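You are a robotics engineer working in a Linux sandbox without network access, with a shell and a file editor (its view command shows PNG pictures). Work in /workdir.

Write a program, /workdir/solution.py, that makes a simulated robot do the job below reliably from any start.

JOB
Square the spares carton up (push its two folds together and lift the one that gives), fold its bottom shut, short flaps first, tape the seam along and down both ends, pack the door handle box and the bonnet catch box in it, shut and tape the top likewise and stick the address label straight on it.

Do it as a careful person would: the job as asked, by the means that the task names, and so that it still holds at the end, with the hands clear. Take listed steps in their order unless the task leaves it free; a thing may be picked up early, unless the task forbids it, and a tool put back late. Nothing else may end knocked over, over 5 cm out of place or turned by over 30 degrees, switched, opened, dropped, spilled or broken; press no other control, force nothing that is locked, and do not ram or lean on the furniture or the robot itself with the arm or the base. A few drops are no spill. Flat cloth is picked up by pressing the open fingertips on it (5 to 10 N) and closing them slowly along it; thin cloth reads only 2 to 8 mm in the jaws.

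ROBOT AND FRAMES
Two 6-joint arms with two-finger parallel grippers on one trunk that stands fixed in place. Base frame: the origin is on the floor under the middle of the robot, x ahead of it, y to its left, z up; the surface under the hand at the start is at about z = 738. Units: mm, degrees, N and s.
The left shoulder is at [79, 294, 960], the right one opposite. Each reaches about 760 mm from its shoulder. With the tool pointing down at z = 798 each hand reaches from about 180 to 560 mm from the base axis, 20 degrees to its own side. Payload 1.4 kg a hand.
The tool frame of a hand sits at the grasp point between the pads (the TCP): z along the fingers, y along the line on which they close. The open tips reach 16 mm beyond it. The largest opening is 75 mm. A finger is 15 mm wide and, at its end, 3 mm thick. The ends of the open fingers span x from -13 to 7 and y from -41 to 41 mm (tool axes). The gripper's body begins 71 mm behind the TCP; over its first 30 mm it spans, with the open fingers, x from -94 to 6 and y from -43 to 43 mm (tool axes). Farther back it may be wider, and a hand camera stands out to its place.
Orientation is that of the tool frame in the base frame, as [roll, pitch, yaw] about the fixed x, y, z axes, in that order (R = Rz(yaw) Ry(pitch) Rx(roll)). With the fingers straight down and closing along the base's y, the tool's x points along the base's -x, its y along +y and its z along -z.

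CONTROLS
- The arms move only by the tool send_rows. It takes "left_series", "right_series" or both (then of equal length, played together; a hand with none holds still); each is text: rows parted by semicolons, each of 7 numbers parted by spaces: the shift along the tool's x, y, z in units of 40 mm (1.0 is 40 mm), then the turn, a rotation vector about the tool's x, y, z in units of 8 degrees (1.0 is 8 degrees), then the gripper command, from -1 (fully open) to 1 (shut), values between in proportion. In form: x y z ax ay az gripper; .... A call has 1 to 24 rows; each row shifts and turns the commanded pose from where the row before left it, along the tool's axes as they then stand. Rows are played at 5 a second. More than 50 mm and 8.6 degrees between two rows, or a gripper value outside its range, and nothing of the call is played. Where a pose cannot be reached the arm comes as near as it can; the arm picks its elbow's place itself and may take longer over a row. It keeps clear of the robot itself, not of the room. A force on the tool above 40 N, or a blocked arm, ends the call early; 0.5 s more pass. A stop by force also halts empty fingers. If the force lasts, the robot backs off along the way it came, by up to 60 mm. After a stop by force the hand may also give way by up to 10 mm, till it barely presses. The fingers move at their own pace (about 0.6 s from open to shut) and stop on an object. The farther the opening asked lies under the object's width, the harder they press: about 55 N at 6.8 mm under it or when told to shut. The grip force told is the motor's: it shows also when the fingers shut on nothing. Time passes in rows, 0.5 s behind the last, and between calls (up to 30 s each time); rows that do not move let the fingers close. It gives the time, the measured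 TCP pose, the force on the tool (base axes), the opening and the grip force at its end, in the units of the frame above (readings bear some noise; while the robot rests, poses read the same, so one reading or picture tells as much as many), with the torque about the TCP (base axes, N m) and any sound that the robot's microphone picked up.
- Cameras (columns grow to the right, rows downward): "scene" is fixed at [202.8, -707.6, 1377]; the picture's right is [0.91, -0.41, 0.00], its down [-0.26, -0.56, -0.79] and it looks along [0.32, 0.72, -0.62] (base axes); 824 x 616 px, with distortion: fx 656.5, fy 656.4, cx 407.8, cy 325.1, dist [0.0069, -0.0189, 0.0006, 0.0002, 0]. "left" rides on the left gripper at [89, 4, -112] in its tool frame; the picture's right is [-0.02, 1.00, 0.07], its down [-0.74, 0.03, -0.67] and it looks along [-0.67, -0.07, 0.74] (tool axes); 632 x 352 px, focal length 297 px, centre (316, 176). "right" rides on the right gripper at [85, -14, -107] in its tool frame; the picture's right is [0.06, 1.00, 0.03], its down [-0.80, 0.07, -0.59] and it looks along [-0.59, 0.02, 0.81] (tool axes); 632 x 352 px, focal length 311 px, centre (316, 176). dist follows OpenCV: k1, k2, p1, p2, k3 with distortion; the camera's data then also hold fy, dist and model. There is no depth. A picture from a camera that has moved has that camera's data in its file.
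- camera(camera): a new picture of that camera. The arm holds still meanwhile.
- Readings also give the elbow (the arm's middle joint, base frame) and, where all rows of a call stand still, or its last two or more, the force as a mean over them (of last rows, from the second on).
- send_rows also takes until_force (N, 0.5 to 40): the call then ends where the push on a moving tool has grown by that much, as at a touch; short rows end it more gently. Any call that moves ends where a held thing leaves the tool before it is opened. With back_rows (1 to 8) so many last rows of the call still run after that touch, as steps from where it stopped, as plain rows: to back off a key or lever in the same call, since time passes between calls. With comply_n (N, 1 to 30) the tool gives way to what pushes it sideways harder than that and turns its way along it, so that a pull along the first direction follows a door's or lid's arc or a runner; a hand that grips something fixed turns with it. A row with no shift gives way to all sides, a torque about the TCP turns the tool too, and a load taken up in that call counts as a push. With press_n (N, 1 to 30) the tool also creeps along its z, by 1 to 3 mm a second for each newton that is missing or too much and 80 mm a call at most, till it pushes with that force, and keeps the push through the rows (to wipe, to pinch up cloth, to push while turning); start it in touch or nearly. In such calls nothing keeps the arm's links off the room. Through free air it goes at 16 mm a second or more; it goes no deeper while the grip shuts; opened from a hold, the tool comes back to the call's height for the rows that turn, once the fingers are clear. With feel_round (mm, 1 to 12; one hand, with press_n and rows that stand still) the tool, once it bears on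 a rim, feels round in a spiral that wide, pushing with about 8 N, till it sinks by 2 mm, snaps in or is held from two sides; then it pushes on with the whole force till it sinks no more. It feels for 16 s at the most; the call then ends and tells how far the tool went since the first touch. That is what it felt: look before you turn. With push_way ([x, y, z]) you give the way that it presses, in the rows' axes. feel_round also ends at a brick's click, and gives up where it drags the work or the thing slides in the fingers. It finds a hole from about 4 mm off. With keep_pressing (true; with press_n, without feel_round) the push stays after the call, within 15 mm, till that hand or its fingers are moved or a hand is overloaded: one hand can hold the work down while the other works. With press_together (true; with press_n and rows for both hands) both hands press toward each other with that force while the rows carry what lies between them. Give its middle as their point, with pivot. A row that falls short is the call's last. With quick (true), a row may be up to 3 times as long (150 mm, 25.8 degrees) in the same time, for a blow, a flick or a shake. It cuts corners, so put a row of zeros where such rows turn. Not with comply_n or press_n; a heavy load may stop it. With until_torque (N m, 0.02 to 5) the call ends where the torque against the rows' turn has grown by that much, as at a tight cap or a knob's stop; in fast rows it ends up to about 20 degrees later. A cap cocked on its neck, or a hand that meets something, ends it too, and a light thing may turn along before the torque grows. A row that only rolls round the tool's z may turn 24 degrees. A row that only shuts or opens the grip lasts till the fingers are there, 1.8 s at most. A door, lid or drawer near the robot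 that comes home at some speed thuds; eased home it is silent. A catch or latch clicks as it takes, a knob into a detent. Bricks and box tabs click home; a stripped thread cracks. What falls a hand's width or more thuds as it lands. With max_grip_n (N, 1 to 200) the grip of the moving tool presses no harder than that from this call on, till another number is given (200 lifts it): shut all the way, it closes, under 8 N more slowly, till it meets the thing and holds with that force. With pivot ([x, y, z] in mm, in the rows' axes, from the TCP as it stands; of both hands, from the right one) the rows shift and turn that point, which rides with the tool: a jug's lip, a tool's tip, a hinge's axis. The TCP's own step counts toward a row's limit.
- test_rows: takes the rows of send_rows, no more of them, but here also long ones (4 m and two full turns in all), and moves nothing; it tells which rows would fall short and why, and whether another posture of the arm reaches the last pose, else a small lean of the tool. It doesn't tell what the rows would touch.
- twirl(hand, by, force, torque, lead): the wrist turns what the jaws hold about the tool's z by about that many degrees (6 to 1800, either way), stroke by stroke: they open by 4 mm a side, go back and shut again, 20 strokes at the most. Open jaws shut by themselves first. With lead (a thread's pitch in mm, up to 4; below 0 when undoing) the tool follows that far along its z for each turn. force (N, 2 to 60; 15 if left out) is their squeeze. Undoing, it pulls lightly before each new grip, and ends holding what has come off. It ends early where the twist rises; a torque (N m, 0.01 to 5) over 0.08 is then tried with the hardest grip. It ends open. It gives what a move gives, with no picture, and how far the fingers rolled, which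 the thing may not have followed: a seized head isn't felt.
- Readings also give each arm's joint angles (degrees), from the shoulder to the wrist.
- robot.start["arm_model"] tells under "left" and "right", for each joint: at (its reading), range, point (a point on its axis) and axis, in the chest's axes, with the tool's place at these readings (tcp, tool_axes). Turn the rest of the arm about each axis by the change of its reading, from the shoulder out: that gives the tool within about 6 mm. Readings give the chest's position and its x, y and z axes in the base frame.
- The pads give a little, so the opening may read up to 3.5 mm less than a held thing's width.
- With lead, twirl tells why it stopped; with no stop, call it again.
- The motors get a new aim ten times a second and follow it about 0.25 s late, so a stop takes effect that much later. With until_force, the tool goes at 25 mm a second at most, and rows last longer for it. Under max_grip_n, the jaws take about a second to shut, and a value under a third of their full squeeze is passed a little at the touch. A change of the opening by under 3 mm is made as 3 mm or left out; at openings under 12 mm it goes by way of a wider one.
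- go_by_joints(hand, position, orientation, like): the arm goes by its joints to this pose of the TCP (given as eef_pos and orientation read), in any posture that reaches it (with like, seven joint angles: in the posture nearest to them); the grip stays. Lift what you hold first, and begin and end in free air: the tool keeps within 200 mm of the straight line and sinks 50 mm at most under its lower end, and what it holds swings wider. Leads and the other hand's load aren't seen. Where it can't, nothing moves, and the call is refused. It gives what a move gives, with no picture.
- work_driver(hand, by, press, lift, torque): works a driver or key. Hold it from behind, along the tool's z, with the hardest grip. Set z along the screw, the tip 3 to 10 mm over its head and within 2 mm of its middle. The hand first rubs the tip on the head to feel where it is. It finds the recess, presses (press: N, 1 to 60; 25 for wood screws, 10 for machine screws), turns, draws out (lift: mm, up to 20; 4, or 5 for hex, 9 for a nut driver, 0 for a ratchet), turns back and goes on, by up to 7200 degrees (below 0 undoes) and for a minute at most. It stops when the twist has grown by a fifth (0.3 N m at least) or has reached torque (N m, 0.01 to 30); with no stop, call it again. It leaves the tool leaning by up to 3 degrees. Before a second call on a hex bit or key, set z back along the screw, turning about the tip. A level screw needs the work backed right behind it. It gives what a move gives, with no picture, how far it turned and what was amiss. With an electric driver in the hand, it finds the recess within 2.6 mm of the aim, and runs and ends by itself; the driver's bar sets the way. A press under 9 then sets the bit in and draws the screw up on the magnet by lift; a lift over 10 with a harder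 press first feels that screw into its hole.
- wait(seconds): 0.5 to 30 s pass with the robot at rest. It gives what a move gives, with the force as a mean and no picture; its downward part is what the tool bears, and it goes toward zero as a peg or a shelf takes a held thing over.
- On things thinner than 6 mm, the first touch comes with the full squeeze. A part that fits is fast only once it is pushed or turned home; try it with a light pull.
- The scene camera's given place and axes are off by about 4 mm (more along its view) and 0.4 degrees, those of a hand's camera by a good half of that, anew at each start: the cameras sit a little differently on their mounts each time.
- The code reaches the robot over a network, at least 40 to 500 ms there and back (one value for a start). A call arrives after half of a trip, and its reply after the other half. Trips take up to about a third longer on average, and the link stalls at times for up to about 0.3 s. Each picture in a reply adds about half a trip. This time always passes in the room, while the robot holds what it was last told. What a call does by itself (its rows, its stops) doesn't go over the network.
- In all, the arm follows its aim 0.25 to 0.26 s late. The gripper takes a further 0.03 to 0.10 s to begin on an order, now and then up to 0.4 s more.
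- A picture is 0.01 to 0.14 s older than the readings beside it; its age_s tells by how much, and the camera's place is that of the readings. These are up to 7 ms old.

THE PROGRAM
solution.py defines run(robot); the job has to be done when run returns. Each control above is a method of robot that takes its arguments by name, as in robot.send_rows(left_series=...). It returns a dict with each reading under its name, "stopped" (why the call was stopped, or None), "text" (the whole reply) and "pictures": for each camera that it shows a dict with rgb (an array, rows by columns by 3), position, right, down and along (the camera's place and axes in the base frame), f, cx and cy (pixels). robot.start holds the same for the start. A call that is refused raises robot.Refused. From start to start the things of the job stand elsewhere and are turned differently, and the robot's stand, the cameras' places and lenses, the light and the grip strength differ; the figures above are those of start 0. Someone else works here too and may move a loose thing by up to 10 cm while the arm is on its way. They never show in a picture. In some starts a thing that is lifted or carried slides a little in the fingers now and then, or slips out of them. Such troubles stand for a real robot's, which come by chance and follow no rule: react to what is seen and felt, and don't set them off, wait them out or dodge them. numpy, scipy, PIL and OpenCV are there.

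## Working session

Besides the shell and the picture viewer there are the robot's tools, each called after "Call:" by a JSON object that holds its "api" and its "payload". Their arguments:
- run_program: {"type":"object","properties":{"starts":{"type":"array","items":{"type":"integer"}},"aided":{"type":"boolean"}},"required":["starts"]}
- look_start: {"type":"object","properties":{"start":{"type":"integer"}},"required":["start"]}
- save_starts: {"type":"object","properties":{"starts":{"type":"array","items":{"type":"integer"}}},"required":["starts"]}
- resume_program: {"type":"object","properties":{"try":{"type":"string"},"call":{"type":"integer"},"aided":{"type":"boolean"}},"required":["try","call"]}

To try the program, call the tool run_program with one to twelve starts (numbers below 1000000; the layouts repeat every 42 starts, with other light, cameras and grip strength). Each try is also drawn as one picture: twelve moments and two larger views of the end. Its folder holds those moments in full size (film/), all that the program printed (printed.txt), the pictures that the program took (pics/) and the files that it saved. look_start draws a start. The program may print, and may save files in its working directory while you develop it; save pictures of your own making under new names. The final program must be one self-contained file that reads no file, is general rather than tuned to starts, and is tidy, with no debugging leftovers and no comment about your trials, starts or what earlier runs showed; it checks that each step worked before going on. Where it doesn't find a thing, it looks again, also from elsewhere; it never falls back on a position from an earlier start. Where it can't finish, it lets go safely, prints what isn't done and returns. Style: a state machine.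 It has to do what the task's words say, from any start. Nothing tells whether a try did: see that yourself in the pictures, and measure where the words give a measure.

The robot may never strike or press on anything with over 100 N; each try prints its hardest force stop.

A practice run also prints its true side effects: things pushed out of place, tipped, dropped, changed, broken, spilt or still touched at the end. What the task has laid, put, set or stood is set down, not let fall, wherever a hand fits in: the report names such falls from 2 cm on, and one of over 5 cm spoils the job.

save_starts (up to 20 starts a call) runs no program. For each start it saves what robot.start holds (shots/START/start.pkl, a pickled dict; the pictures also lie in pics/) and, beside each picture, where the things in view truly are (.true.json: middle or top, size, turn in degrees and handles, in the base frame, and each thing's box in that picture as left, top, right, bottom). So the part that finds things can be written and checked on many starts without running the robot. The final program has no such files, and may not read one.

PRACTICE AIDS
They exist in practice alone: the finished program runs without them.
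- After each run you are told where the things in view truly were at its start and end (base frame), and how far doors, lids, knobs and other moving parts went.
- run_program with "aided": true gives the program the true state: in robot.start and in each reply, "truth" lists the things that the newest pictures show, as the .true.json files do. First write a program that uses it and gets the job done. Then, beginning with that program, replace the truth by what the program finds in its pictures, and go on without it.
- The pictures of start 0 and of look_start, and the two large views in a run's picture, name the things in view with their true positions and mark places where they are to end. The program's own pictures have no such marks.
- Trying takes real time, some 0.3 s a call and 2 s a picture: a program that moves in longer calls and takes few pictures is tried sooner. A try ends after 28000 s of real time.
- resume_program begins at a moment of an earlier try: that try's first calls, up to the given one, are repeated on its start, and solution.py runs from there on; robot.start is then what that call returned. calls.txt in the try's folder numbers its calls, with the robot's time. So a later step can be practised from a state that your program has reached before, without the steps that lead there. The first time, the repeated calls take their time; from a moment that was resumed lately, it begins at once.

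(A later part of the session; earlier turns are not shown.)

```bash
cd /workdir && tail -60 runs/096_start402/out.txt; ls runs/096_start402
```

```text
  see carton #110 (370 -76 -83) err [1 0 3] -0.3 skew 92/92 rblf 0/1 0/-4 0/-0 0/1 0.96
  felt 183 -> 159
  felt 160 -> 141
17 pack t1330 cpu130
  see door h #111 (386 264 106) err [ 3 -1  0] -0.3  0.42
18 arrange t1338 cpu130
  see carton #114 (382 -230 -76) err [ 1 -2  3] -0.6 skew 91/92 rblf 3/1 0/-4 0/-0 0/1 0.96
  see door h #115 (386 263 106) err [ 3 -2  0] -0.5  0.42
  see door h #116 (385 263 105) err [ 2 -2  0] -1.6  0.44
19 pack t1425 cpu140
  see door h #117 (327 142 100) err [ 2 -1  0] -0.3  0.31
  see door h #118 (325 141 100) err [ 0 -1  0] -0.6  0.40
20 check_pack t1474 cpu141
  see carton #121 (381 -229 -76) err [ 0 -1  3] -0.8 skew 92/92 rblf 0/1 0/-4 0/-0 0/1 0.78
  see door h #121 (422 -230 -78) err [-3  1 10] -0.7  0.41
21 pack t1497 cpu150
  see bonnet #122 (563 255 -30) err [ 1 -3  0] -0.1  0.46
22 arrange t1506 cpu150
  see bonnet #123 (563 255 -31) err [ 1 -3  0] -0.6  0.46
  see bonnet #124 (532 277 -46) err [ 1 -4  0] -1.2  0.40
  see bonnet #125 (519 290 -55) err [ 1 -3  0] -1.4  0.39
23 pack t1570 cpu165
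  see bonnet #126 (519 289 -55) err [ 1 -4  0] -1.2  0.39
24 arrange t1574 cpu165
  see bonnet #127 (519 289 -54) err [ 1 -4  0] -0.8  0.39
25 pack t1588 cpu174
  see bonnet #128 (520 290 -53) err [ 1 -3  0] 0.1  0.40
26 arrange t1593 cpu174
  see bonnet #129 (519 290 -54) err [ 1 -3  0] -0.9  0.39
27 pack t1606 cpu183
  see bonnet #130 (519 290 -55) err [ 1 -2  0] -1.4  0.39
28 arrange t1612 cpu183
  see bonnet #131 (519 289 -55) err [ 1 -4  0] -1.3  0.39
29 pack t1625 cpu192
  see bonnet #132 (519 290 -54) err [ 1 -3  0] -0.8  0.39
30 arrange t1630 cpu193
  see bonnet #133 (520 289 -55) err [ 1 -3  0] -1.6  0.39
31 pack t1644 cpu202
  see bonnet #134 (519 289 -55) err [ 1 -4  0] -1.2  0.40
32 arrange t1649 cpu202
  see bonnet #135 (519 289 -54) err [ 1 -3  0] -0.4  0.40
33 pack t1663 cpu212
  see bonnet #136 (519 289 -54) err [ 1 -3  0] -0.8  0.39
34 arrange t1668 cpu212
  see bonnet #137 (519 290 -55) err [ 1 -2  0] -1.3  0.40
35 pack t1681 cpu221
  see bonnet #138 (519 289 -54) err [ 1 -4  0] -0.8  0.40
36 arrange t1686 cpu221
  see bonnet #139 (519 289 -54) err [ 1 -3  0] -0.8  0.39
37 pack t1700 cpu231
  see bonnet #140 (519 289 -54) err [ 1 -4  0] -0.6  0.39
38 arrange t1705 cpu231
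  see bonnet #141 (519 290 -54) err [ 1 -3  0] -0.4  0.40
39 pack t1718 cpu240
  see bonnet #142 (519 289 -54) err [ 1 -4  0] -0.9  0.40
40 arrange t1723 cpu240
  see bonnet #143 (519 290 -54) err [ 1 -3  0] -0.7  0.40
41 give_up t1737 cpu249
Not done: pack the bonnet catch box; fold the top; tape the top; stick the label on straight; put the tape gun back
peak MB 388
calls.txt
film
film.png
log.pkl
out.txt
pics
printed.txt
solution.py
```

```bash
cd /workdir && for d in runs/096_*; do echo "== $d"; grep -E "^[a-z_]+: |Not done|CRASH" $d/out.txt | head -12; grep felt $d/out.txt | head -4; done; wc -l src/*.py; cat tools/snap.py
```

```text
== runs/096_start380
pack: the bonnet catch box is no longer where it was
clear: stopped in row 7 (right hand): the held thing left the tool; the commanded pose is now the measured one
fetch_gun: stopped in row 1 (right hand): the held thing left the tool; the commanded pose is now the measured one
  felt 183 -> 151
  felt 160 -> 131
== runs/096_start382
pack: stopped in row 7 (right hand): the held thing left the tool; the commanded pose is now the measured one
  felt 183 -> 169
  felt 160 -> 167
  felt 183 -> 156
  felt 160 -> 134
== runs/096_start384
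tape: stopped in row 4 (right hand): the held thing left the tool; the commanded pose is now the measured one
take_gun: stopped in row 6 (right hand): the held thing left the tool; the commanded pose is now the measured one
  felt 183 -> 152
  felt 160 -> 133
== runs/096_start386
  felt 183 -> 165
  felt 160 -> 165
  felt 183 -> 158
  felt 160 -> 137
== runs/096_start390
pack: the door handle box is no longer where it was
  felt 183 -> 167
  felt 160 -> 165
  felt 183 -> 159
  felt 160 -> 142
== runs/096_start391
pack: stopped in row 5 (right hand): the held thing left the tool; the commanded pose is now the measured one
  felt 183 -> 152
  felt 160 -> 135
== runs/096_start393
stand_up: the carton does not stand
tape: stopped in row 1 (right hand): the held thing left the tool; the commanded pose is now the measured one
  felt 183 -> 165
  felt 160 -> 164
  felt 183 -> 152
  felt 160 -> 135
== runs/096_start394
  felt 183 -> 165
  felt 160 -> 165
  felt 183 -> 158
  felt 160 -> 141
== runs/096_start395
take_gun: stopped in row 9 (right hand): the held thing left the tool; the commanded pose is now the measured one
check_pack: the bonnet catch box is not seen in the carton
clear: stopped in row 7 (right hand): the held thing left the tool; the commanded pose is now the measured one
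  felt 183 -> 164
  felt 160 -> 164
  felt 183 -> 159
  felt 160 -> 144
== runs/096_start396
  felt 183 -> 157
  felt 160 -> 140
== runs/096_start398
  felt 183 -> 152
  felt 160 -> 129
== runs/096_start402
Not done: pack the bonnet catch box; fold the top; tape the top; stick the label on straight; put the tape gun back
  felt 183 -> 164
  felt 160 -> 163
  felt 183 -> 159
  felt 160 -> 141
    90 src/dev0.py
   170 src/dev1.py
   288 src/eyes.py
    52 src/hooks.py
    66 src/hooks2.py
  1115 src/job.py
   237 src/kin.py
   144 src/kin0.py
   181 src/kin_old.py
   362 src/rig.py
   591 src/things.py
   336 src/ways.py
  3632 total
"""J=job('059',k): the Job of a snapshot (k=None: end), offline"""
import sys,pickle,glob,os,time
exec(open('/workdir/tools/off.py').read())
for _n in ('ways','job'): exec(compile(open('/workdir/src/%s.py'%_n).read(),'/workdir/src/%s.py'%_n,'exec'))
_h=open('/workdir/src/hooks.py').read(); exec(_h[_h.index('def _thaw'):_h.index('class _Rec')])
def job(d,k=None):
    L=pickle.load(open(rundir(d)+'/log.pkl','rb')); return _thaw(L['end'] if k is None else L['snaps'][k][2],None,{})
def why(J,hand,T,blocks,opening=0,held=()):
    q,m=J.arms[hand].solve(T); b=arm_balls(hand,q,opening,held); g=np.array([gaps_to_blocks(b,[k]) for k in blocks+TRUNK])[:,1:-4]; i,j=np.unravel_index(g.argmin(),g.shape)
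    return 'q %s margin %.0f gap %.0f block %d/%d ball %d'%(q.round(),m,g.min(),i,len(blocks),j+1)
def trace(d,k,t0,t1,frame='frame',least=0):
    """tips in the carton frame of snapshot k, with true wall/flap angles"""
    J=job(d,k); L=pickle.load(open(rundir(d)+'/log.pkl','rb')); C=getattr(J.carton,frame) if isinstance(frame,str) else frame
    for n,kw,r in L['calls']:
        H=[h for h in HANDS if h+'_series' in kw]
        if t0<=r.get('clock',0)<=t1 and H and max(np.linalg.norm(r[h+'_force']) for h in H)>least:
            for h in H: J.arms[h].read(r)
            print(r['clock'],*['%s%d %s F%s'%(h[0],kw[h+'_series'].count(';')+1,apply(inv(C)@J.arms[h].place,J.arms[h].point).round().astype(int),(vec(*r[h+'_force'])@C[:3,:3]).round().astype(int)) for h in H],' '.join('%s%.0f'%(''.join(w[0] for w in t['name'].split()[2:4]),t['now']) for t in r.get('truth') or [] if 'now' in t and abs(t['now'])>2 and 'back wall' not in t['name'] and 'right wall' not in t['name'] and not (J.carton.lower and 'bottom' in t['name'])),r.get('heard') or '',tipped(r,C))
def grid(ims,cols=3,w=421):
    ims=[cv2.resize(i,(w,w*352//632),interpolation=cv2.INTER_AREA) for i in ims]; ims+=[0*ims[0]]*(-len(ims)%cols)
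    cv2.imwrite('/workdir/v/a.png',np.vstack([np.hstack(ims[i:i+cols]) for i in range(0,len(ims),cols)]))
def seen(d,nos,things=()): return [draw(v,things) for v in developed(d+'$',nos)[1].values()]
np.set_printoptions(precision=1,suppress=True,linewidth=170)
def tipped(r,C):
    for t in r.get('truth') or []:
        if t['name'].endswith(' wall'):
            w=-unit(t['axis'])@C[:3,:3]; return 'T%s'%np.degrees(np.arcsin(w[:2]*np.sign(w[2]))).round().astype(int) if .5<abs(w[2])<.9993 else ''
    return ''
def spans(state,pat='06[1-9]*'):
    for d in sorted(glob.glob('/workdir/runs/'+pat)):
        try: S=pickle.load(open(d+'/log.pkl','rb'))['snaps']
        except Exception: continue
        for k,s in enumerate(S[:-1]):
            if s[0]==state: yield d.split('/')[-1]+'$',k,s[1],S[k+1][1]
def best(J,hand,make,options,room,show=True,**k):
    O=list(itertools.product(*options)); W=np.array([poses_of(make(*o)) for o in O]); r=J.rig.rate(hand,W,room,**k); o=r.argmax()
    each=[J.rig.rate(hand,T[None,None],room,**k)[0] for T in W[o]]; i=int(np.argmin(each))
    if show: print(hand,O[o],'room %.0f at %d:'%(r[o],i),why(J,hand,W[o][i],room,k.get('opening',0)))
    return W[o]
def cmds(d,k,h):
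    L=pickle.load(open(rundir(d)+'/log.pkl','rb')); J=job(d,k); T=J.arms[h].command; t0=L['snaps'][k][1]
    for n,kw,r in L['calls']:
        if r.get('clock',0)>t0+.01 and n=='go_by_joints' and kw['hand']==h: T=pose(kw['position'],Rotation.from_euler('xyz',kw['orientation'],degrees=True).as_matrix())
        if r.get('clock',0)>t0+.01 and h+'_series' in kw:
            for row in kw[h+'_series'].split(';'):
                v=np.array(row.split(),float); T=T@pose(v[:3]*40,from_rotvec(v[3:6]*8))
            J.arms[h].read(r); yield r,T,J.arms[h].reading
def history(d,word):
    L=pickle.load(open(rundir(d)+'/log.pkl','rb')); last={}
    for n,kw,r in L['calls']:
        for t in r.get('truth') or []:
            if word in t['name']:
                p=np.array(t['centre'] if 'centre' in t else t['center'])
                if t['name'] not in last or np.linalg.norm(p-last[t['name']])>3: last[t['name']]=p; print(r['clock'],t['name'],p.round(),t.get('turn'),[h for h in HANDS if h+'_series' in kw])
```

```bash
cd /workdir && grep -n "    def \|^class \|^def " src/job.py; sed -n '/    def pick(/,/    def square/p' src/job.py | head -330
```

```text
20:def spread_out(postures, count):
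34:def room_for(points, frames, blocks):
39:def effort(start, goals):
45:def first_good(choices, merit, enough):
55:def nearer_hand(thing):
59:def clear_of(at):
64:def from_above(frames, grips):
70:class Worker:
73:    def __init__(self, robot):
82:    def things(self, *but):
88:    def blocks(self, *but):
91:    def room(self, *but):
94:    def rest(self, hand):
97:    def travel(self, hand, goal):
107:    def plan(self, hand, make, options, but=(), **demands):
111:    def best_room(self, hand, make, options, blocks, opening=0, other=None):
116:    def plan_both(self, make, options, cost, thing=None, hands=HANDS):
125:    def begin(self, ways, **openings):
136:    def along(self, ways, first, last, step=8):
139:    def look_over(self, thing, hands, attempt=0):
150:    def find_in(self, views, thing, reach=170):
156:    def scan(self, hand):
166:    def locate(self, thing, hands=HANDS):
176:    def find_any_way(self, views, thing, reach):
183:    def locate_either_way(self):
187:    def locate_fallen(self, thing):
199:    def pick(self, hand, thing, grip, views, squeeze=None):
218:    def close_on(self, hand, thing, grip, squeeze):
233:    def put_down(self, hand, goal):
250:    def grip_room(self, hand, thing, frames, grips):
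256:    def carry(self, thing, hands, grips, goals, views, least=-3):
277:    def drag(self, thing, tracks, **presses):
286:    def draw_nearer(self, thing, grips, hands=HANDS):
305:    def park(self, box, zones, packer):
324:    def gun_sweep(self, top, grip):
330:    def stand_for(self, work, movable=()):
332:        def room(frame):
352:    def room_to_slide(self, goal):
356:    def slide(self, goal):
374:    def crease(self):
376:        def make(hand, *option):
389:    def gun_places(self, ways, zones=()):
399:    def room_at_gun(self, frames, ways):
403:    def move_gun(self, places, views):
411:    def flip_gun(self, views):
438:    def back_off(self):
464:def box_grips(box, pitches=(6, 0, 12), places=(0,), rolls=(0,)):
480:class Job(Worker):
483:    def __init__(self, robot):
491:    def end(self):
494:    def come_home(self):
502:    def look_around(self):
504:        def keep(views):
527:    def survey(self):
529:        def find(thing, views, **steps):
554:    def note_gun(self):
560:    def squares_at(self, frame, margin, movable):
571:    def path_to_square(self, movable, margin):
586:    def lay_out(self):
619:    def draw_flat(self, path):
631:    def square(self):
655:    def stand_up(self):
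657:        def room(frame):
688:    def fold_short(self):
715:    def fold_long(self):
743:    def take_gun(self):
756:    def fetch_gun(self):
773:    def sight_roller(self):
782:    def tape(self):
786:        def stations(path):
830:    def check_tape(self):
848:    def turn(self):
861:    def feel_top(self, height):
873:    def check_turn(self):
890:    def free_stands(self, xs, ys, yaws):
899:    def carton_at(self, frame):
906:    def room_to_pack(self, frame, hand):
916:    def arrange(self):
931:    def pack(self):
957:    def check_pack(self):
969:    def sweep(self):
980:    def label_way(self, side, pitch, slant):
984:    def label_room(self):
987:    def make_way(self):
989:        def merit(frame):
1000:    def peel(self):
1024:    def label(self):
1045:    def check_label(self):
1059:    def clear(self):
1072:    def recover(self):
1090:    def give_up(self):
1095:    def run(self):
1110:    def step(self, state):
1114:def run(robot):
    def pick(self, hand, thing, grip, views, squeeze=None):
        """Takes a thing that the views have just shown, after a last look from above it. Where
        that look fails in the hand's own shadow, the views have to show the same place twice."""
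        rig, seen_at = self.rig, thing.frame
        self.begin({hand: [shifted(seen_at @ grip, 65 * Z)]}, **{hand: min(thing.girth + 26, 75)})
        rig.settle(hand)
        last, now, doubted, thing.doubted = self.eyes.look(hand), copy.copy(thing), thing.doubted, None
        now.fit(last)
        if now.likeness(last) > now.sure and effort(seen_at, now.frame) < 30:
            self.find_in(views + last, thing)
        elif doubted is None or effort(doubted, seen_at) > 15:
            thing.doubted = seen_at
            raise Trouble(f"the {thing.name} is no longer where it was")
        self.close_on(hand, thing, grip, squeeze or thing.squeeze)
        if self.arms[hand].holds:
            rig.go(8, **{hand: shifted(thing.frame @ grip, 60 * Z)})
        if not self.arms[hand].holds:
            raise Trouble(f"the {thing.name} is not in the jaws as it should be")

    def close_on(self, hand, thing, grip, squeeze):
        """Shuts the jaws on a thing, and again a little higher if they meet something too wide."""
        rig, arm = self.rig, self.arms[hand]
        opening = arm.opening
        for higher in (0, 7):
            if higher:
                rig.jaws(**{hand: opening})
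            rig.go(10, **{hand: thing.frame @ grip @ pose(-higher * Z)})
            rig.settle(hand)
            for _ in range(2):
                rig.jaws(squeeze, **{hand: 0})
            if arm.width < thing.girth + 6:
                break
        arm.take(thing, grip)

    def put_down(self, hand, goal):
        rig, arm = self.rig, self.arms[hand]
        thing, at = arm.thing, goal @ arm.grip
        if apart(arm.aim, at)[0] > 30:
            self.travel(hand, shifted(clear_of(at), -5 * Z))
        rig.go(10, **{hand: shifted(at, 15 * Z)})
        rig.settle(hand)
        arm.point = apply(inv(arm.grip), thing.balance)
        rig.go(5, **{hand: (at, -Z * thing.weight)})
        thing.put(goal)
        thing.fallen = False
        arm.take(None)
        arm.push = NO_PUSH
        rig.jaws(**{hand: min(thing.girth + 20, 75)})
        with suppress(NoRoom):
            rig.go(12, **{hand: clear_of(at)})

    def grip_room(self, hand, thing, frames, grips):
        """The room that each grip has on the thing in each frame."""
        opening = min(thing.girth + 26, 75)
        pads = [(-3, side * (opening / 2 + 2), -4, 3) for side in EITHER]
        return self.rig.rate(hand, from_above(frames, grips), self.room(thing), opening, pads)

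    def carry(self, thing, hands, grips, goals, views, least=-3):
        """Carries a thing to the first of the goals that a hand can take it to, by a grip
        that has more than the least room."""
        choices = []
        for hand in hands if len(goals) else ():
            here = self.grip_room(hand, thing, thing.frame, grips)
            usable = grips[here > min(6, max(here.max() - 1, least))]
            if len(usable):
                rooms = np.minimum(self.grip_room(hand, thing, np.array(goals), usable), 10)
                for first in np.flatnonzero(rooms.max(1) > 2)[:1]:
                    best = rooms[first].argmax()
                    choices.append((first, hand, usable[best], np.array(goals)[rooms[:, best] > 2]))
        if choices:
            _, hand, grip, goals = min(choices)
            self.pick(hand, thing, grip, views)
            for goal in goals[::1 + len(goals) // 4]:
                with suppress(NoRoom):
                    return self.put_down(hand, goal)
            raise Trouble(f"the {thing.name} could not be set down")
        raise NoRoom(f"no hand can carry the {thing.name} to a free place")

    def drag(self, thing, tracks, **presses):
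        """Draws a thing by fingertips that press on it, each along its track."""
        ways = self.plan_both(lambda hand, *option: dragging_way(hand, tracks[hand], presses[hand], *option),
                              DRAGGING, dragging_cost, thing, tracks)
        self.begin(ways)
        self.along(ways, 1, -2)
        self.rig.steer({hand: way[-3] for hand, way in ways.items()}, NO_PUSH)
        self.along(ways, -2, None)

    def draw_nearer(self, thing, grips, hands=HANDS):
        """Hooks a fingertip over a thing's far edge, and draws it a short way toward where it can be gripped."""
        span = vec(*range(-240, 241, 20))
        goals = self.bench.places(thing.x + span, thing.y + span, [thing.yaw])
        goals = goals[(room_for(thing.outline(), goals, self.bench.beyond()) > 10) & (effort(thing.frame, goals) > 30)]
        gripped = np.max([self.grip_room(hand, thing, goals, grips).max(1) for hand in hands], 0) > 14
        first = nearer_hand(thing)
        for goal in sorted(goals[gripped], key=lambda goal: np.abs(apply(inv(goal), thing.middle)) @ (2, 1, 0)):
            gaps = room_for(thing.outline(), np.linspace(thing.frame, goal, 12), self.blocks(thing))
            toward = unit(goal[:3, 3] - thing.frame[:3, 3])
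            hooks = thing.hooks(-toward @ thing.frame[:3, :3]) if gaps.min() >= min(8, gaps[0] - 2) else ()
            hooks = [hook for hook in hooks if room_for(hook[0][None], thing.frame, self.blocks(thing)) > 12]
            for (hook, press), hand in itertools.product(hooks, (first, other_hand(first))):
                with suppress(NoRoom):
                    self.drag(thing, {hand: [apply(thing.frame, hook) + far * toward for far in (0, 55)]},
                              **{hand: press})
                    return thing.put(shifted(thing.frame, 40 * toward))
        raise NoRoom(f"the {thing.name} is out of reach")

    def park(self, box, zones, packer):
        """Puts a box outside some zones, if it can be where the hand that is to pack it can take it."""
        with_fingers = patch(-box.size / 2 - 20 * Y, box.size / 2 + 20 * Y)
        grips = box_grips(box, (0, 8, 15, 22, 30, 45), (0, 18, -18), (0, 12, -12))
        goals = self.bench.places(range(200, 720, 20), range(-200, 420, 20), range(0, 360, 20))
        goals = goals[room_for(box.outline(), goals, zones + self.bench.beyond()) > 8]
        goals = goals[room_for(with_fingers, goals, self.blocks(box)) > 8]
        handy = self.grip_room(packer, box, goals, box_grips(box)).max(1) > 12
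        for _ in range(7):
            views = self.locate(box, [nearer_hand(box)])
            places = goals[np.argsort(effort(box.frame, goals) - 1000 * handy)]
            with suppress(NoRoom):
                return self.carry(box, HANDS, grips, places, views, 5)
            try:
                self.draw_nearer(box, grips)
            except NoRoom:
                return self.carry(box, HANDS, grips, places, views, -1)
        raise Trouble(f"the {box.name} could not be moved")

    def gun_sweep(self, top, grip):
        """The balls of the right arm and the gun on their way down the carton's near end."""
        arm = copy.copy(self.arms["right"])
        arm.take(self.gun, grip)
        return arm.sweeps(taping_way(top, grip, TAPE_DOWN[::4] + TAPE_CUT + TAPE_LEAVE))

    def stand_for(self, work, movable=()):
        """Where the carton is to stand for some work; it keeps to the right of things yet to be moved."""
        def room(frame):
            blocks = self.room(self.carton, *movable)
            inside = apply(inv(self.bench.frame), frame[:3, 3])[0] - 88
            least = 9 + min(inside, room_for(patch(*GROUND[work]), frame, self.blocks(self.carton, *movable)))
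            for carton in (Carton.standing(frame, 0), Carton.standing(frame, 90)):
                if least > -5:
                    least = min(least, *[self.best_room(*move, blocks) for move in moves_of(work, carton)])
                if least > -5 and work == "tape":
                    least = min(least, self.best_room("left", partial(steadying_way, carton.top), PRESSING,
                                                      blocks, 0, self.gun_sweep(carton.top, TAPING_GRIP)))
            return least

        x, y, yaws = STANDS[work]
        liked = self.bench.at(x, y - 60 * bool(movable), yaws[0])
        frames = sorted(self.bench.places(range(x - 15, x + 61, 15), range(y - 120, y + 21, 20), yaws),
                        key=partial(effort, liked))
        if apart(liked, self.carton.frame)[0] < 45 and min(yaws) - 3 < self.carton.yaw < max(yaws) + 3:
            frames.insert(0, self.carton.frame)
        return first_good(frames, room, 9)

    def room_to_slide(self, goal):
        return min(self.best_room(hand, partial(sliding_way, self.carton, goal, hand), SLIDING,
                                  self.room(self.carton)) for hand in HANDS)

    def slide(self, goal):
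        """Slides the standing carton between the fingertips, and looks where it has got to."""
        carton = self.carton
        for _ in range(4):
            if effort(carton.frame, goal) < 20:
                return
            stop = first_good([blend(carton.frame, goal, part) for part in (1, .5, .3)], self.room_to_slide, 5)
            ways = self.plan_both(partial(sliding_way, carton, stop), SLIDING,
                                  lambda hand, side, tilt, lean: abs(abs(lean) - 25) / 3 + 9 * (tilt < 30))
            self.begin(ways)
            self.along(ways, 1, 4)
            self.rig.steer({hand: way[3] for hand, way in ways.items()}, stop[:3, 0])
            carton.put(stop)
            self.along(ways, 4, None)
            self.locate(carton)
        if effort(carton.frame, goal) > 35:
            raise Trouble("the carton does not slide where it should")

    def crease(self):
        """Folds the long flaps in: first the far one, which then keeps the short flaps down."""
        def make(hand, *option):
            return creasing_way(carton.hinge(sides[hand]), getattr(carton, sides[hand]), hand == "right", *option)

        carton, sides = self.carton, {"left": "back", "right": "front"}
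        ways = self.plan_both(make, CREASING, lambda hand, side, lean: 0.6 * abs(lean))
        self.begin(ways)
        for hand, ready in (("left", 1), ("right", 10)):
            self.along(ways, max(ready - 2, 0), ready + 1)
            self.rig.bend(hand, ways[hand][ready:ready + 7], -carton.hinge(sides[hand])[:3, 1])
        self.rig.wait(12)
        carton.back = carton.front = 50.0
        self.along(ways, -3, None, 12)

    def gun_places(self, ways, zones=()):
        """Places for the gun, clear of the work and of some zones, where the right hand has room
        for one of some ways that are given in the gun's frame. The nearest come first."""
        zones = [*zones, *[block(frame, (-200, -170, 0), (200, 135, 100)) for frame in self.stands.values()]]
        goals = self.bench.places(range(180, 520, 20), range(-800, -340, 20), range(-45, 100, 5))
        goals = goals[room_for(patch((-100, -50), (130, 50)), goals, self.bench.beyond()) > 0]
        goals = goals[room_for(self.gun.outline(), goals, zones + self.blocks(self.gun)) > 12]
        goals = goals[self.room_at_gun(goals, ways).max(1) > 14]
        return sorted(goals, key=partial(effort, self.gun.frame))[:100]

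    def room_at_gun(self, frames, ways):
        return np.stack([self.rig.rate("right", frames[..., None, :, :] @ way, self.room(self.gun), 48)
                         for way in ways], -1)

    def move_gun(self, places, views):
        """Carries the gun to one of some places, or else draws it to where that may be done."""
        gun, grips = self.gun, gun_grips(self.gun)
        try:
            self.carry(gun, ["right"], grips, places, views)
        except NoRoom:
            self.draw_nearer(gun, grips[:12], ["right"])

    def flip_gun(self, views):
        """Turns over the gun that lies plate up: it swings down in a loose grip, and is laid
        down to the other side. Where there is no room for that, the gun is moved first."""
        gun, rig, arm = self.gun, self.rig, self.arms["right"]
        options = list(itertools.product(*HOISTING))
        ups = ON_BACK @ np.array([hoisting_way(*option) for option in options])
        rooms = self.room_at_gun(gun.frame[None], ups).reshape(-1, len(HOISTING[2]))
        for (side, pitch), room in zip(itertools.product(*HOISTING[:2]), rooms):
            downs = [hoisting_way(-side, 47 - pitch, lean) for lean in HOISTING[2]]
            if room.max() > 4 and (goals := self.gun_places(downs)):
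                break
        else:
            return self.move_gun(self.gun_places(ups[:len(HOISTING[2])]), views)
        up = ON_BACK @ hoisting_way(side, pitch, HOISTING[2][np.minimum(room, 12).argmax()])
        down = goals[0] @ downs[np.minimum(self.room_at_gun(goals[0][None], downs), 14).argmax()][::-1]
        self.pick("right", gun, up[1], views, 10)
        rig.follow(10, 5, right=list(gun.frame @ up[2:]))
        rig.jaws(30, right=0)
        gun.lie = 0
        gun.put(goals[0])
        arm.take(gun, gun_grip(-side, 102 - pitch, along=-122))
        self.travel("right", down[0])
        arm.take(None)
        rig.follow(8, 5, right=[(station, 2 * Z) for station in down[1:-1]])
        rig.jaws(right=48)
        rig.go(12, right=down[-1])

    def back_off(self):
        """Eases all pushes, draws the hands clear and sets down what they still hold."""
        rig = self.rig
        for hand, arm in reversed(self.arms.items()):
            if arm.thing and not arm.holds:
                below = arm.place @ inv(arm.grip)
                arm.thing.put(self.bench.at(*below[:2, 3], heading(below[:3, 0])))
                arm.thing.fallen = True
                arm.take(None)
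            with suppress(Trouble):
                rig.swing(hand, [arm.read_joints + arm.offsets])
                if not arm.thing and arm.width > arm.opening + 1:
                    rig.jaws(**{hand: min(arm.width + 15, 75)})
        for hand, arm in self.arms.items():
            ways = np.array([[shifted(arm.aim, 70 * unit(up * Z - back * arm.aim[:3, 2]))]
                             for up, back in ((0, 1), (1, 1), (1, 0))])
            room = rig.rate(hand, ways, self.room(), arm.width, arm.held,
                            self.arms[other_hand(hand)].balls())
            with suppress(Trouble):
                rig.go(10, **{hand: ways[room.argmax(), 0]})
                rig.realign(hand)
        for hand, arm in self.arms.items():
            if arm.thing:
                self.put_down(hand, arm.thing.frame)


def box_grips(box, pitches=(6, 0, 12), places=(0,), rolls=(0,)):
    return np.array([pose(along * X) @ box_grip(box, side, pitch, roll)
                     for roll, along, pitch, side in itertools.product(rolls, places, pitches, EITHER)])


# ---------------------------------------------------------------- the job

STEPS = ("square the carton", "fold the bottom", "tape the bottom", "pack the door handle box",
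         "pack the bonnet catch box", "fold the top", "tape the top", "stick the label on straight",
         "put the tape gun back")
MENDING = ("recover", "fetch_gun")
GO_BACK = {"stand_up": "fold_short", "tape": "check_tape", "check_tape": "take_gun", "check_pack": "pack",
           "arrange": "pack", "sweep": "check_pack", "peel": "make_way", "label": "check_label",
           "check_label": "make_way"}


class Job(Worker):
    """The state machine: each state does a step, checks it, and names the next state."""

    def __init__(self, robot):
        super().__init__(robot)
        self.views, self.features = [], []
        self.gun_place = self.label_hold = None
        self.movable = list(self.boxes)
        self.visits, self.done, self.failed = Counter(), set(), None

    @property
    def end(self):
        return "top" if self.packed else "bottom"

    def come_home(self):
        for hand, arm in self.arms.items():
            drawn_in = FOLDED if hand == "left" and arm.joints[0] > 0 else HOME[hand]
            arm.opening = 0
            self.rig.swing(hand, [np.r_[yaw, drawn_in[1:]] for yaw in (arm.joints[0], HOME[hand][0])]
                           + [HOME[hand]])
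        return "survey"

    def look_around(self):
        """Takes pictures of the bench from many postures of each arm."""
        def keep(views):
            self.views += views
            self.features += [features_of(view) for view in views]

        rig, eyes, random = self.rig, self.eyes, self.eyes.random
        keep(eyes.look(*CAMERAS))
        for hand in HANDS[::-1]:
            marked = [vec(500, -200, 820)]
            for view, (rays, _) in zip(self.views, self.features):
                rays = rays @ view.place[:3, :3].T
                marked += list(view.place[:3, 3] + rays * (820 - view.place[2, 3]) / rays[:, 2:])
            middle = np.median([p for p in marked if 250 < p[0] < 950 and -750 < p[1] < 300], 0)
            middle = 0.7 * middle + 0.3 * vec(400, -80, 740)
            places = random.uniform((50, -500, 980), (500, 300, 1280), (15000, 3))
            places = places[np.abs(np.linalg.norm(places - middle, axis=1) - 510) < 210]
            targets = middle + random.uniform(-70, 70, places.shape)
            for q in spread_out(eyes.viewpoints(hand, targets, places, UNSEEN_ROOM)[0], 18):
                with suppress(NoRoom):
                    rig.travel(hand, link_frames(hand, q)[-1], UNSEEN_ROOM)
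                    keep(eyes.look(hand))
            keep(self.scan(hand))
            rig.travel(hand, link_frames(hand, HOME[hand])[-1], UNSEEN_ROOM)

    def survey(self):
        """Calibrates the arms and finds the bench and all that is on it."""
```

View /workdir/runs/096_start402/film.png

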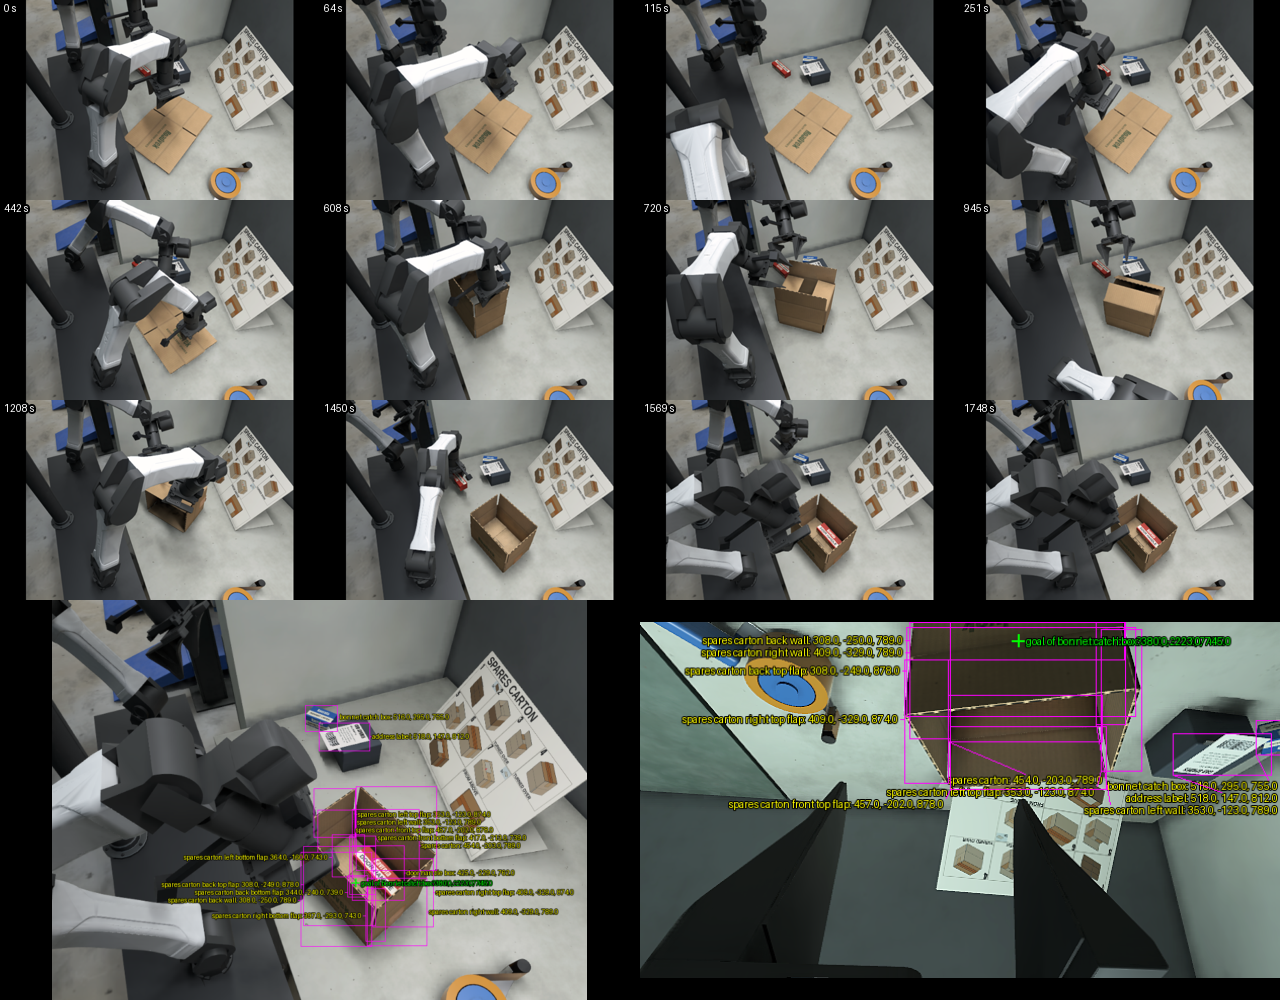

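```bash
cd /workdir && sed -n 885,1115p src/job.py; grep -n "def hooks" -A22 src/things.py | head -90
```

```text
            carton.put(carton.frame @ pose(45 * Y))
            self.locate(carton)
            return "stand_up"
        return "pack"

    def free_stands(self, xs, ys, yaws):
        """Those of some places to which the carton can be slid, the nearest first."""
        carton, frames = self.carton, self.bench.places(xs, ys, yaws)
        frames = frames[(room_for(patch((-120, -90), (120, 90)), frames, self.blocks(carton)) > 0)
                        & (room_for(patch((-85, -55), (85, 55)), frames, self.bench.beyond()) > 0)]
        return [frame for frame in sorted(frames, key=partial(effort, carton.frame))
                if self.room_to_slide(frame) > 7]

    @contextmanager
    def carton_at(self, frame):
        """For planning, takes the carton to stand elsewhere."""
        true_frame = self.carton.frame
        self.carton.put(frame)
        yield
        self.carton.put(true_frame)

    def room_to_pack(self, frame, hand):
        """The room that a hand has to take the next box and pack it, with the carton in a frame."""
        box = self.waiting[0]
        with self.carton_at(frame):
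            room = self.grip_room(hand, box, box.frame, box_grips(box)).max() - 2
            if room < 2:
                return room
            return min(room, self.best_room(hand, partial(packing_way, self.carton, box, not self.packed), PACKING,
                                            self.room(self.carton), box.girth) - 5)

    def arrange(self):
        """Slides the carton to where a hand can pack the next box, or else moves the box too."""
        carton = self.carton
        frames = self.free_stands(range(350, 441, 30), range(-230, 11, 40), (-50, -75)) + [carton.frame]
        choice = first_good(list(itertools.product(frames, HANDS)), lambda choice: self.room_to_pack(*choice), 10)
        if self.room_to_pack(*choice) > 5 and effort(carton.frame, choice[0]) > 20:
            self.slide(choice[0])
            return "pack"
        self.slide(min(frames, key=lambda frame: max(frame[1, 3], -215)))
        try:
            self.park(self.waiting[0], [block(carton.frame, (-160, -90, 0), (160, 90, 100))], "right")
        except NoRoom:
            self.waiting.reverse()
        return "pack"

    def pack(self):
        """Puts the next box into the carton."""
        carton, rig, box = self.carton, self.rig, self.waiting[0]
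        views, grips = self.locate(box, [nearer_hand(box)]), box_grips(box)
        if carton.contains(box):
            return "check_pack"
        hand = max(HANDS, key=partial(self.room_to_pack, carton.frame))
        if self.room_to_pack(carton.frame, hand) < 2:
            return "arrange"
        way = self.plan(hand, partial(packing_way, carton, box, not self.packed), PACKING, [carton], opening=box.girth,
                        cost=lambda end, pitch, lean: (pitch + abs(lean)) / 3)
        grip = first_good(grips, lambda grip: self.grip_room(hand, box, box.frame, grip[None])[0], 7)
        self.pick(hand, box, grip, views)
        self.travel(hand, way[0])
        rig.settle(hand)
        rig.follow(10, 5, **{hand: way[1:-1] + [(way[-1], -3.5 * Z)]})
        if self.arms[hand].lag[2] < -22:
            raise Trouble(f"the {box.name} does not go down into the carton")
        box.put(way[-1] @ inv(self.arms[hand].grip))
        box.fallen = False
        self.arms[hand].take(None)
        self.arms[hand].push = -2 * Z
        rig.jaws(**{hand: self.arms[hand].width + 10})
        rig.follow(12, 5, **{hand: way[::-1]})
        return "check_pack"

    def check_pack(self):
        """Looks whether the box lies in the carton."""
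        carton, box = self.carton, self.waiting[0]
        if not any(self.find_in([view], box) and carton.contains(box) for view in self.locate(carton)[:-1]):
            box.fallen = True
            raise Trouble(f"the {box.name} is not seen in the carton")
        if box.fallen and not self.packed and apply(inv(carton.frame) @ box.frame, box.outline())[:, 1].min() < 12:
            return "sweep"
        self.packed.append(self.waiting.pop(0))
        self.done.add(f"pack the {box.name}")
        return "pack" if self.waiting else "fold_short"

    def sweep(self):
        """Pushes the first box, which has fallen into the carton, aside to make room for the second."""
        carton, box = self.carton, self.waiting[0]
        make, box.fallen = partial(sweeping_way, carton, box), False
        hand = max(HANDS, key=lambda hand: self.best_room(hand, make, PACKING, self.room(carton)))
        ways = {hand: self.plan(hand, make, PACKING, [carton], cost=lambda end, pitch, lean: (pitch + abs(lean)) / 3)}
        self.begin(ways)
        self.rig.settle(hand)
        self.along(ways, 1, None, 10)
        return "check_pack"

    def label_way(self, side, pitch, slant):
        return (peeling_way(self.feeder, label_grip(side, pitch, slant))
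                + labelling_way(self.carton.top, side, slant))

    def label_room(self):
        return self.room(self.feeder) + Thing.blocks(self.feeder)

    def make_way(self):
        """Slides the carton to where it lets the left hand come at the label nearly level."""
        def merit(frame):
            with self.carton_at(frame):
                return self.best_room("left", self.label_way, (EITHER, (14, 22), PEELING[2]),
                                      self.label_room())

        self.carton.set_flaps(upper=90.0, lower=90)
        self.locate(self.feeder, ["left"])
        frames = self.free_stands((380, 410, 440), range(-230, -100, 40), (-75, -58, -41))
        self.slide(first_good([self.carton.frame, *frames], merit, 7))
        return "peel"

    def peel(self):
        """Peels the label off the feeder. It may be too thin to show in the jaws' opening."""
        rig, arm = self.rig, self.arms["left"]
        self.carton.set_flaps(upper=90.0, lower=90)
        self.rest("right")
        self.locate(self.feeder, ["left"])
        rig.jaws(left=0)
        empty = arm.width
        self.label_hold = rig.choose("left", self.label_way, PEELING, self.label_room(), ample=7,
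                                     cost=lambda side, pitch, slant: pitch + abs(slant) / 3)
        way = self.label_way(*self.label_hold)
        self.begin({"left": way}, left=32)
        rig.go(8, left=way[1])
        rig.settle("left")
        rig.follow(4, left=way[2:4])
        rig.jaws(left=0)
        rig.follow(6, left=way[4:8])
        arm.held, self.feeder.loaded = [(0, 0, 16, 5), (0, 0, 60, 45), (0, 0, 100, 45)], False
        self.travel("left", way[8])
        if arm.width < empty + 0.05 and any(map(self.feeder.shows_label, self.eyes.look("scene"))):
            arm.held, self.feeder.loaded = (), True
            raise Trouble("the label is still on the feeder")
        return "label"

    def label(self):
        """Lays the label along the seam and presses it on."""
        carton, rig, arm = self.carton, self.rig, self.arms["left"]
        way = self.label_way(*self.label_hold)
        self.travel("left", way[8])
        arm.held = arm.held[:1]
        rig.settle("left")
        rig.follow(5, left=way[9:11])
        for along in (40, 0, -45):
            dab = {"right": self.plan("right", partial(pressing_way, carton.top, (along, 35), 8),
                                      PRESSING, [carton], other=arm.balls(), ample=20)}
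            self.begin(dab)
            self.along(dab, 1, None)
            if along > 0:
                rig.jaws(left=10)
                arm.take(None)
                rig.go(5, left=way[11])
                self.rest("left")
            rig.follow(12, right=dab["right"][::-1])
        return "check_label"

    def check_label(self):
        """Looks whether the label lies straight on its flap."""
        label = Label()
        self.rest("right")
        views = self.locate(self.carton)
        label.put(self.carton.top @ pose(36 * Y))
        aim = label.frame
        label.fit(views)
        if label.likeness(views) < 0.4 or apart(aim, label.frame)[0] > 35:
            raise Trouble("the label is not on the carton")
        if apart(aim, label.frame)[1] < 10:
            self.done.add("stick the label on straight")
        return "clear"

    def clear(self):
        """Puts the gun back as it was found and takes the hands away."""
        views = self.locate(self.gun, ["right"])
        far, turned = apart(self.gun_place, self.gun.frame)
        if far > 30 or turned > 15:
            places = [blend(self.gun_place, self.gun.frame, part) for part in (0, 0.1, 0.2)]
            self.carry(self.gun, ["right"], GUN_GRIPS, places, views)
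            return "clear"
        self.done.add("put the tape gun back")
        for hand in HANDS:
            self.rest(hand)
        return None

    def recover(self):
        """Gets clear after a trouble, and finds from the carton's state where to go on."""
        self.back_off()
        if self.gun_place is None:
            return self.failed
        for thing in self.things():
            if thing.fallen:
                self.locate_fallen(thing)
        if self.gun.fallen:
            self.locate_either_way()
            return "fetch_gun"
        if self.failed in ("turn", "check_turn") or self.failed == "stand_up" and self.carton.lower:
            return "check_turn"
        self.locate_either_way()
        if self.carton.lying:
            return "lay_out" if self.carton.skew < 20 else "square" if self.carton.skew < 72 else "stand_up"
        return "label" if self.arms["left"].busy else GO_BACK.get(self.failed, self.failed)

    def give_up(self):
        for move in (self.back_off, *[partial(self.rest, hand) for hand in HANDS]):
            with suppress(Exception):
                move()

    def run(self):
        state = "come_home"
        while state:
            self.visits[state, len(self.packed)] += 1
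            if self.visits[state, len(self.packed)] > (25 if state in MENDING else 10):
                state = "give_up"
            try:
                state = self.step(state)
            except Exception as trouble:
                print(f"{state}: {trouble}")
                self.failed = self.failed if state in MENDING else state
                state = "recover"
        undone = [step for step in STEPS if step not in self.done]
        print("Not done: " + "; ".join(undone) if undone else "The carton is packed, taped and labelled.")

    def step(self, state):
        return getattr(self, state)()


def run(robot):
    Job(robot).run()
188:    def hooks(self, away):
189-        """Where a fingertip can draw it from about the side given, and how hard it presses: behind
190-        it or, where the robot's trunk may be in the way, on its top."""
191-        face, top = np.sign(away) * np.eye(3)[np.abs(away).argmax()], Z * self.size[2]
192-        return [(top + face * (self.size / 2 + 20), 2.5)] + [(top, 6)] * bool(self.frame[0, :3] @ away < -0.5)
193-
194-    def parts(self):
195-        body = slab((-.5, -.5, 0), (.5, .5, 1)) * self.size, "some " + self.colour
196-        band = slab((-.48, -.42, 1), (.48, -.02, 1)) * self.size, "any"
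197-        return [body] if self.lie else [body, band]
198-
199-    def search(self, views, reach, others=()):
200-        def merit(frame):
201-            self.put(frame)
202-            return self.support(views)[0]
203-
204-        super().search(views, reach, others)
205-        self.put(max([self.frame @ level(x, y, 0, yaw) for x in (-15, 0, 15)
206-                      for y in range(-49, 50, 7) for yaw in (0, 180)], key=merit))
207-
208-
209-class Feeder(Thing):
210-    """The feeder with the label, whose free end points along -y."""
--
291:    def hooks(self, away):
292-        """Behind the handle's end, the roll, the boss of its hub, or the roller."""
293-        hub, (handle, roller) = vec(26, 7, 55), apply(self.rolled, [(-130, -17, 29), (132, -50, 29)])
294-        return [(handle + (0, 32 * np.sign(away[1]), 13), 2.5)] * bool(abs(away[1]) > 0.6) + [
295-            (hub + 74 * away, 3.5), (hub + 24 * away, 7), (roller + 32 * away + 25 * Z, 3.5)]
296-
297-    def parts(self, roll="some card"):
298-        parts = [(slab((-153, -27, 18), (-33, -7, 42)), "bluish"), (drum(26, 7, 54, 5, 53), roll)]
299-        if self.lie % 180:
300-            parts.append((np.vstack([drum(132, -50, 12, 5, 53), drum(60, 45, 3, 5, 53)]), roll))
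301-        else:
302-            face = 29 + 25 * cos(self.lie)
303-            parts += [(drum(26, 7, 38, face, face), "any"), (drum(26, 7, 36, face, face), "bluish")]
304-        if self.lie == 180:
305-            parts.append((np.array([(-45, -33, 0), (-45, 23, 0), (62, 23, 0), (138, -55, 0)]), "grey"))
306-        rolled = self.rolled
307-        return [(apply(rolled, corners), colour) for corners, colour in parts]
308-
309-    def sketch(self):
310-        return self.parts("card")
311-
312-    def is_in(self, views):
313-        """Both handle and head have to show, for neither alone tells how the gun is turned."""
```

```bash
cd /workdir && awk '$0 ~ /15[0-9][0-9]\./' runs/096_start402/calls.txt | cut -c1-160 | tail -50; tail -5 runs/096_start402/printed.txt
```

```text
682 1502.4 s send_rows
683 1503.8 s wait
684 1504.3 s camera
685 1506.1 s wait
686 1511.4 s send_rows
687 1512.8 s wait
688 1513.2 s camera
689 1516.9 s send_rows
690 1520.2 s send_rows
691 1523.1 s send_rows
692 1527.5 s send_rows
693 1528.8 s send_rows
694 1530.0 s send_rows
695 1532.3 s send_rows
696 1535.3 s send_rows
697 1536.9 s send_rows
698 1538.3 s wait
699 1538.8 s camera
700 1543.8 s send_rows
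701 1544.9 s send_rows
702 1547.7 s send_rows
703 1551.9 s send_rows
704 1553.2 s send_rows
705 1554.3 s send_rows
706 1556.7 s send_rows
707 1559.5 s send_rows
708 1561.2 s send_rows
709 1562.7 s wait
710 1563.2 s camera
711 1569.5 s wait
712 1570.9 s send_rows
713 1572.3 s wait
714 1572.8 s camera
715 1574.5 s wait
716 1579.9 s send_rows
717 1581.3 s wait
718 1581.8 s camera
719 1588.2 s wait
720 1589.3 s send_rows
721 1590.7 s wait
722 1591.1 s camera
723 1592.9 s wait
724 1598.3 s send_rows
725 1599.8 s wait
```

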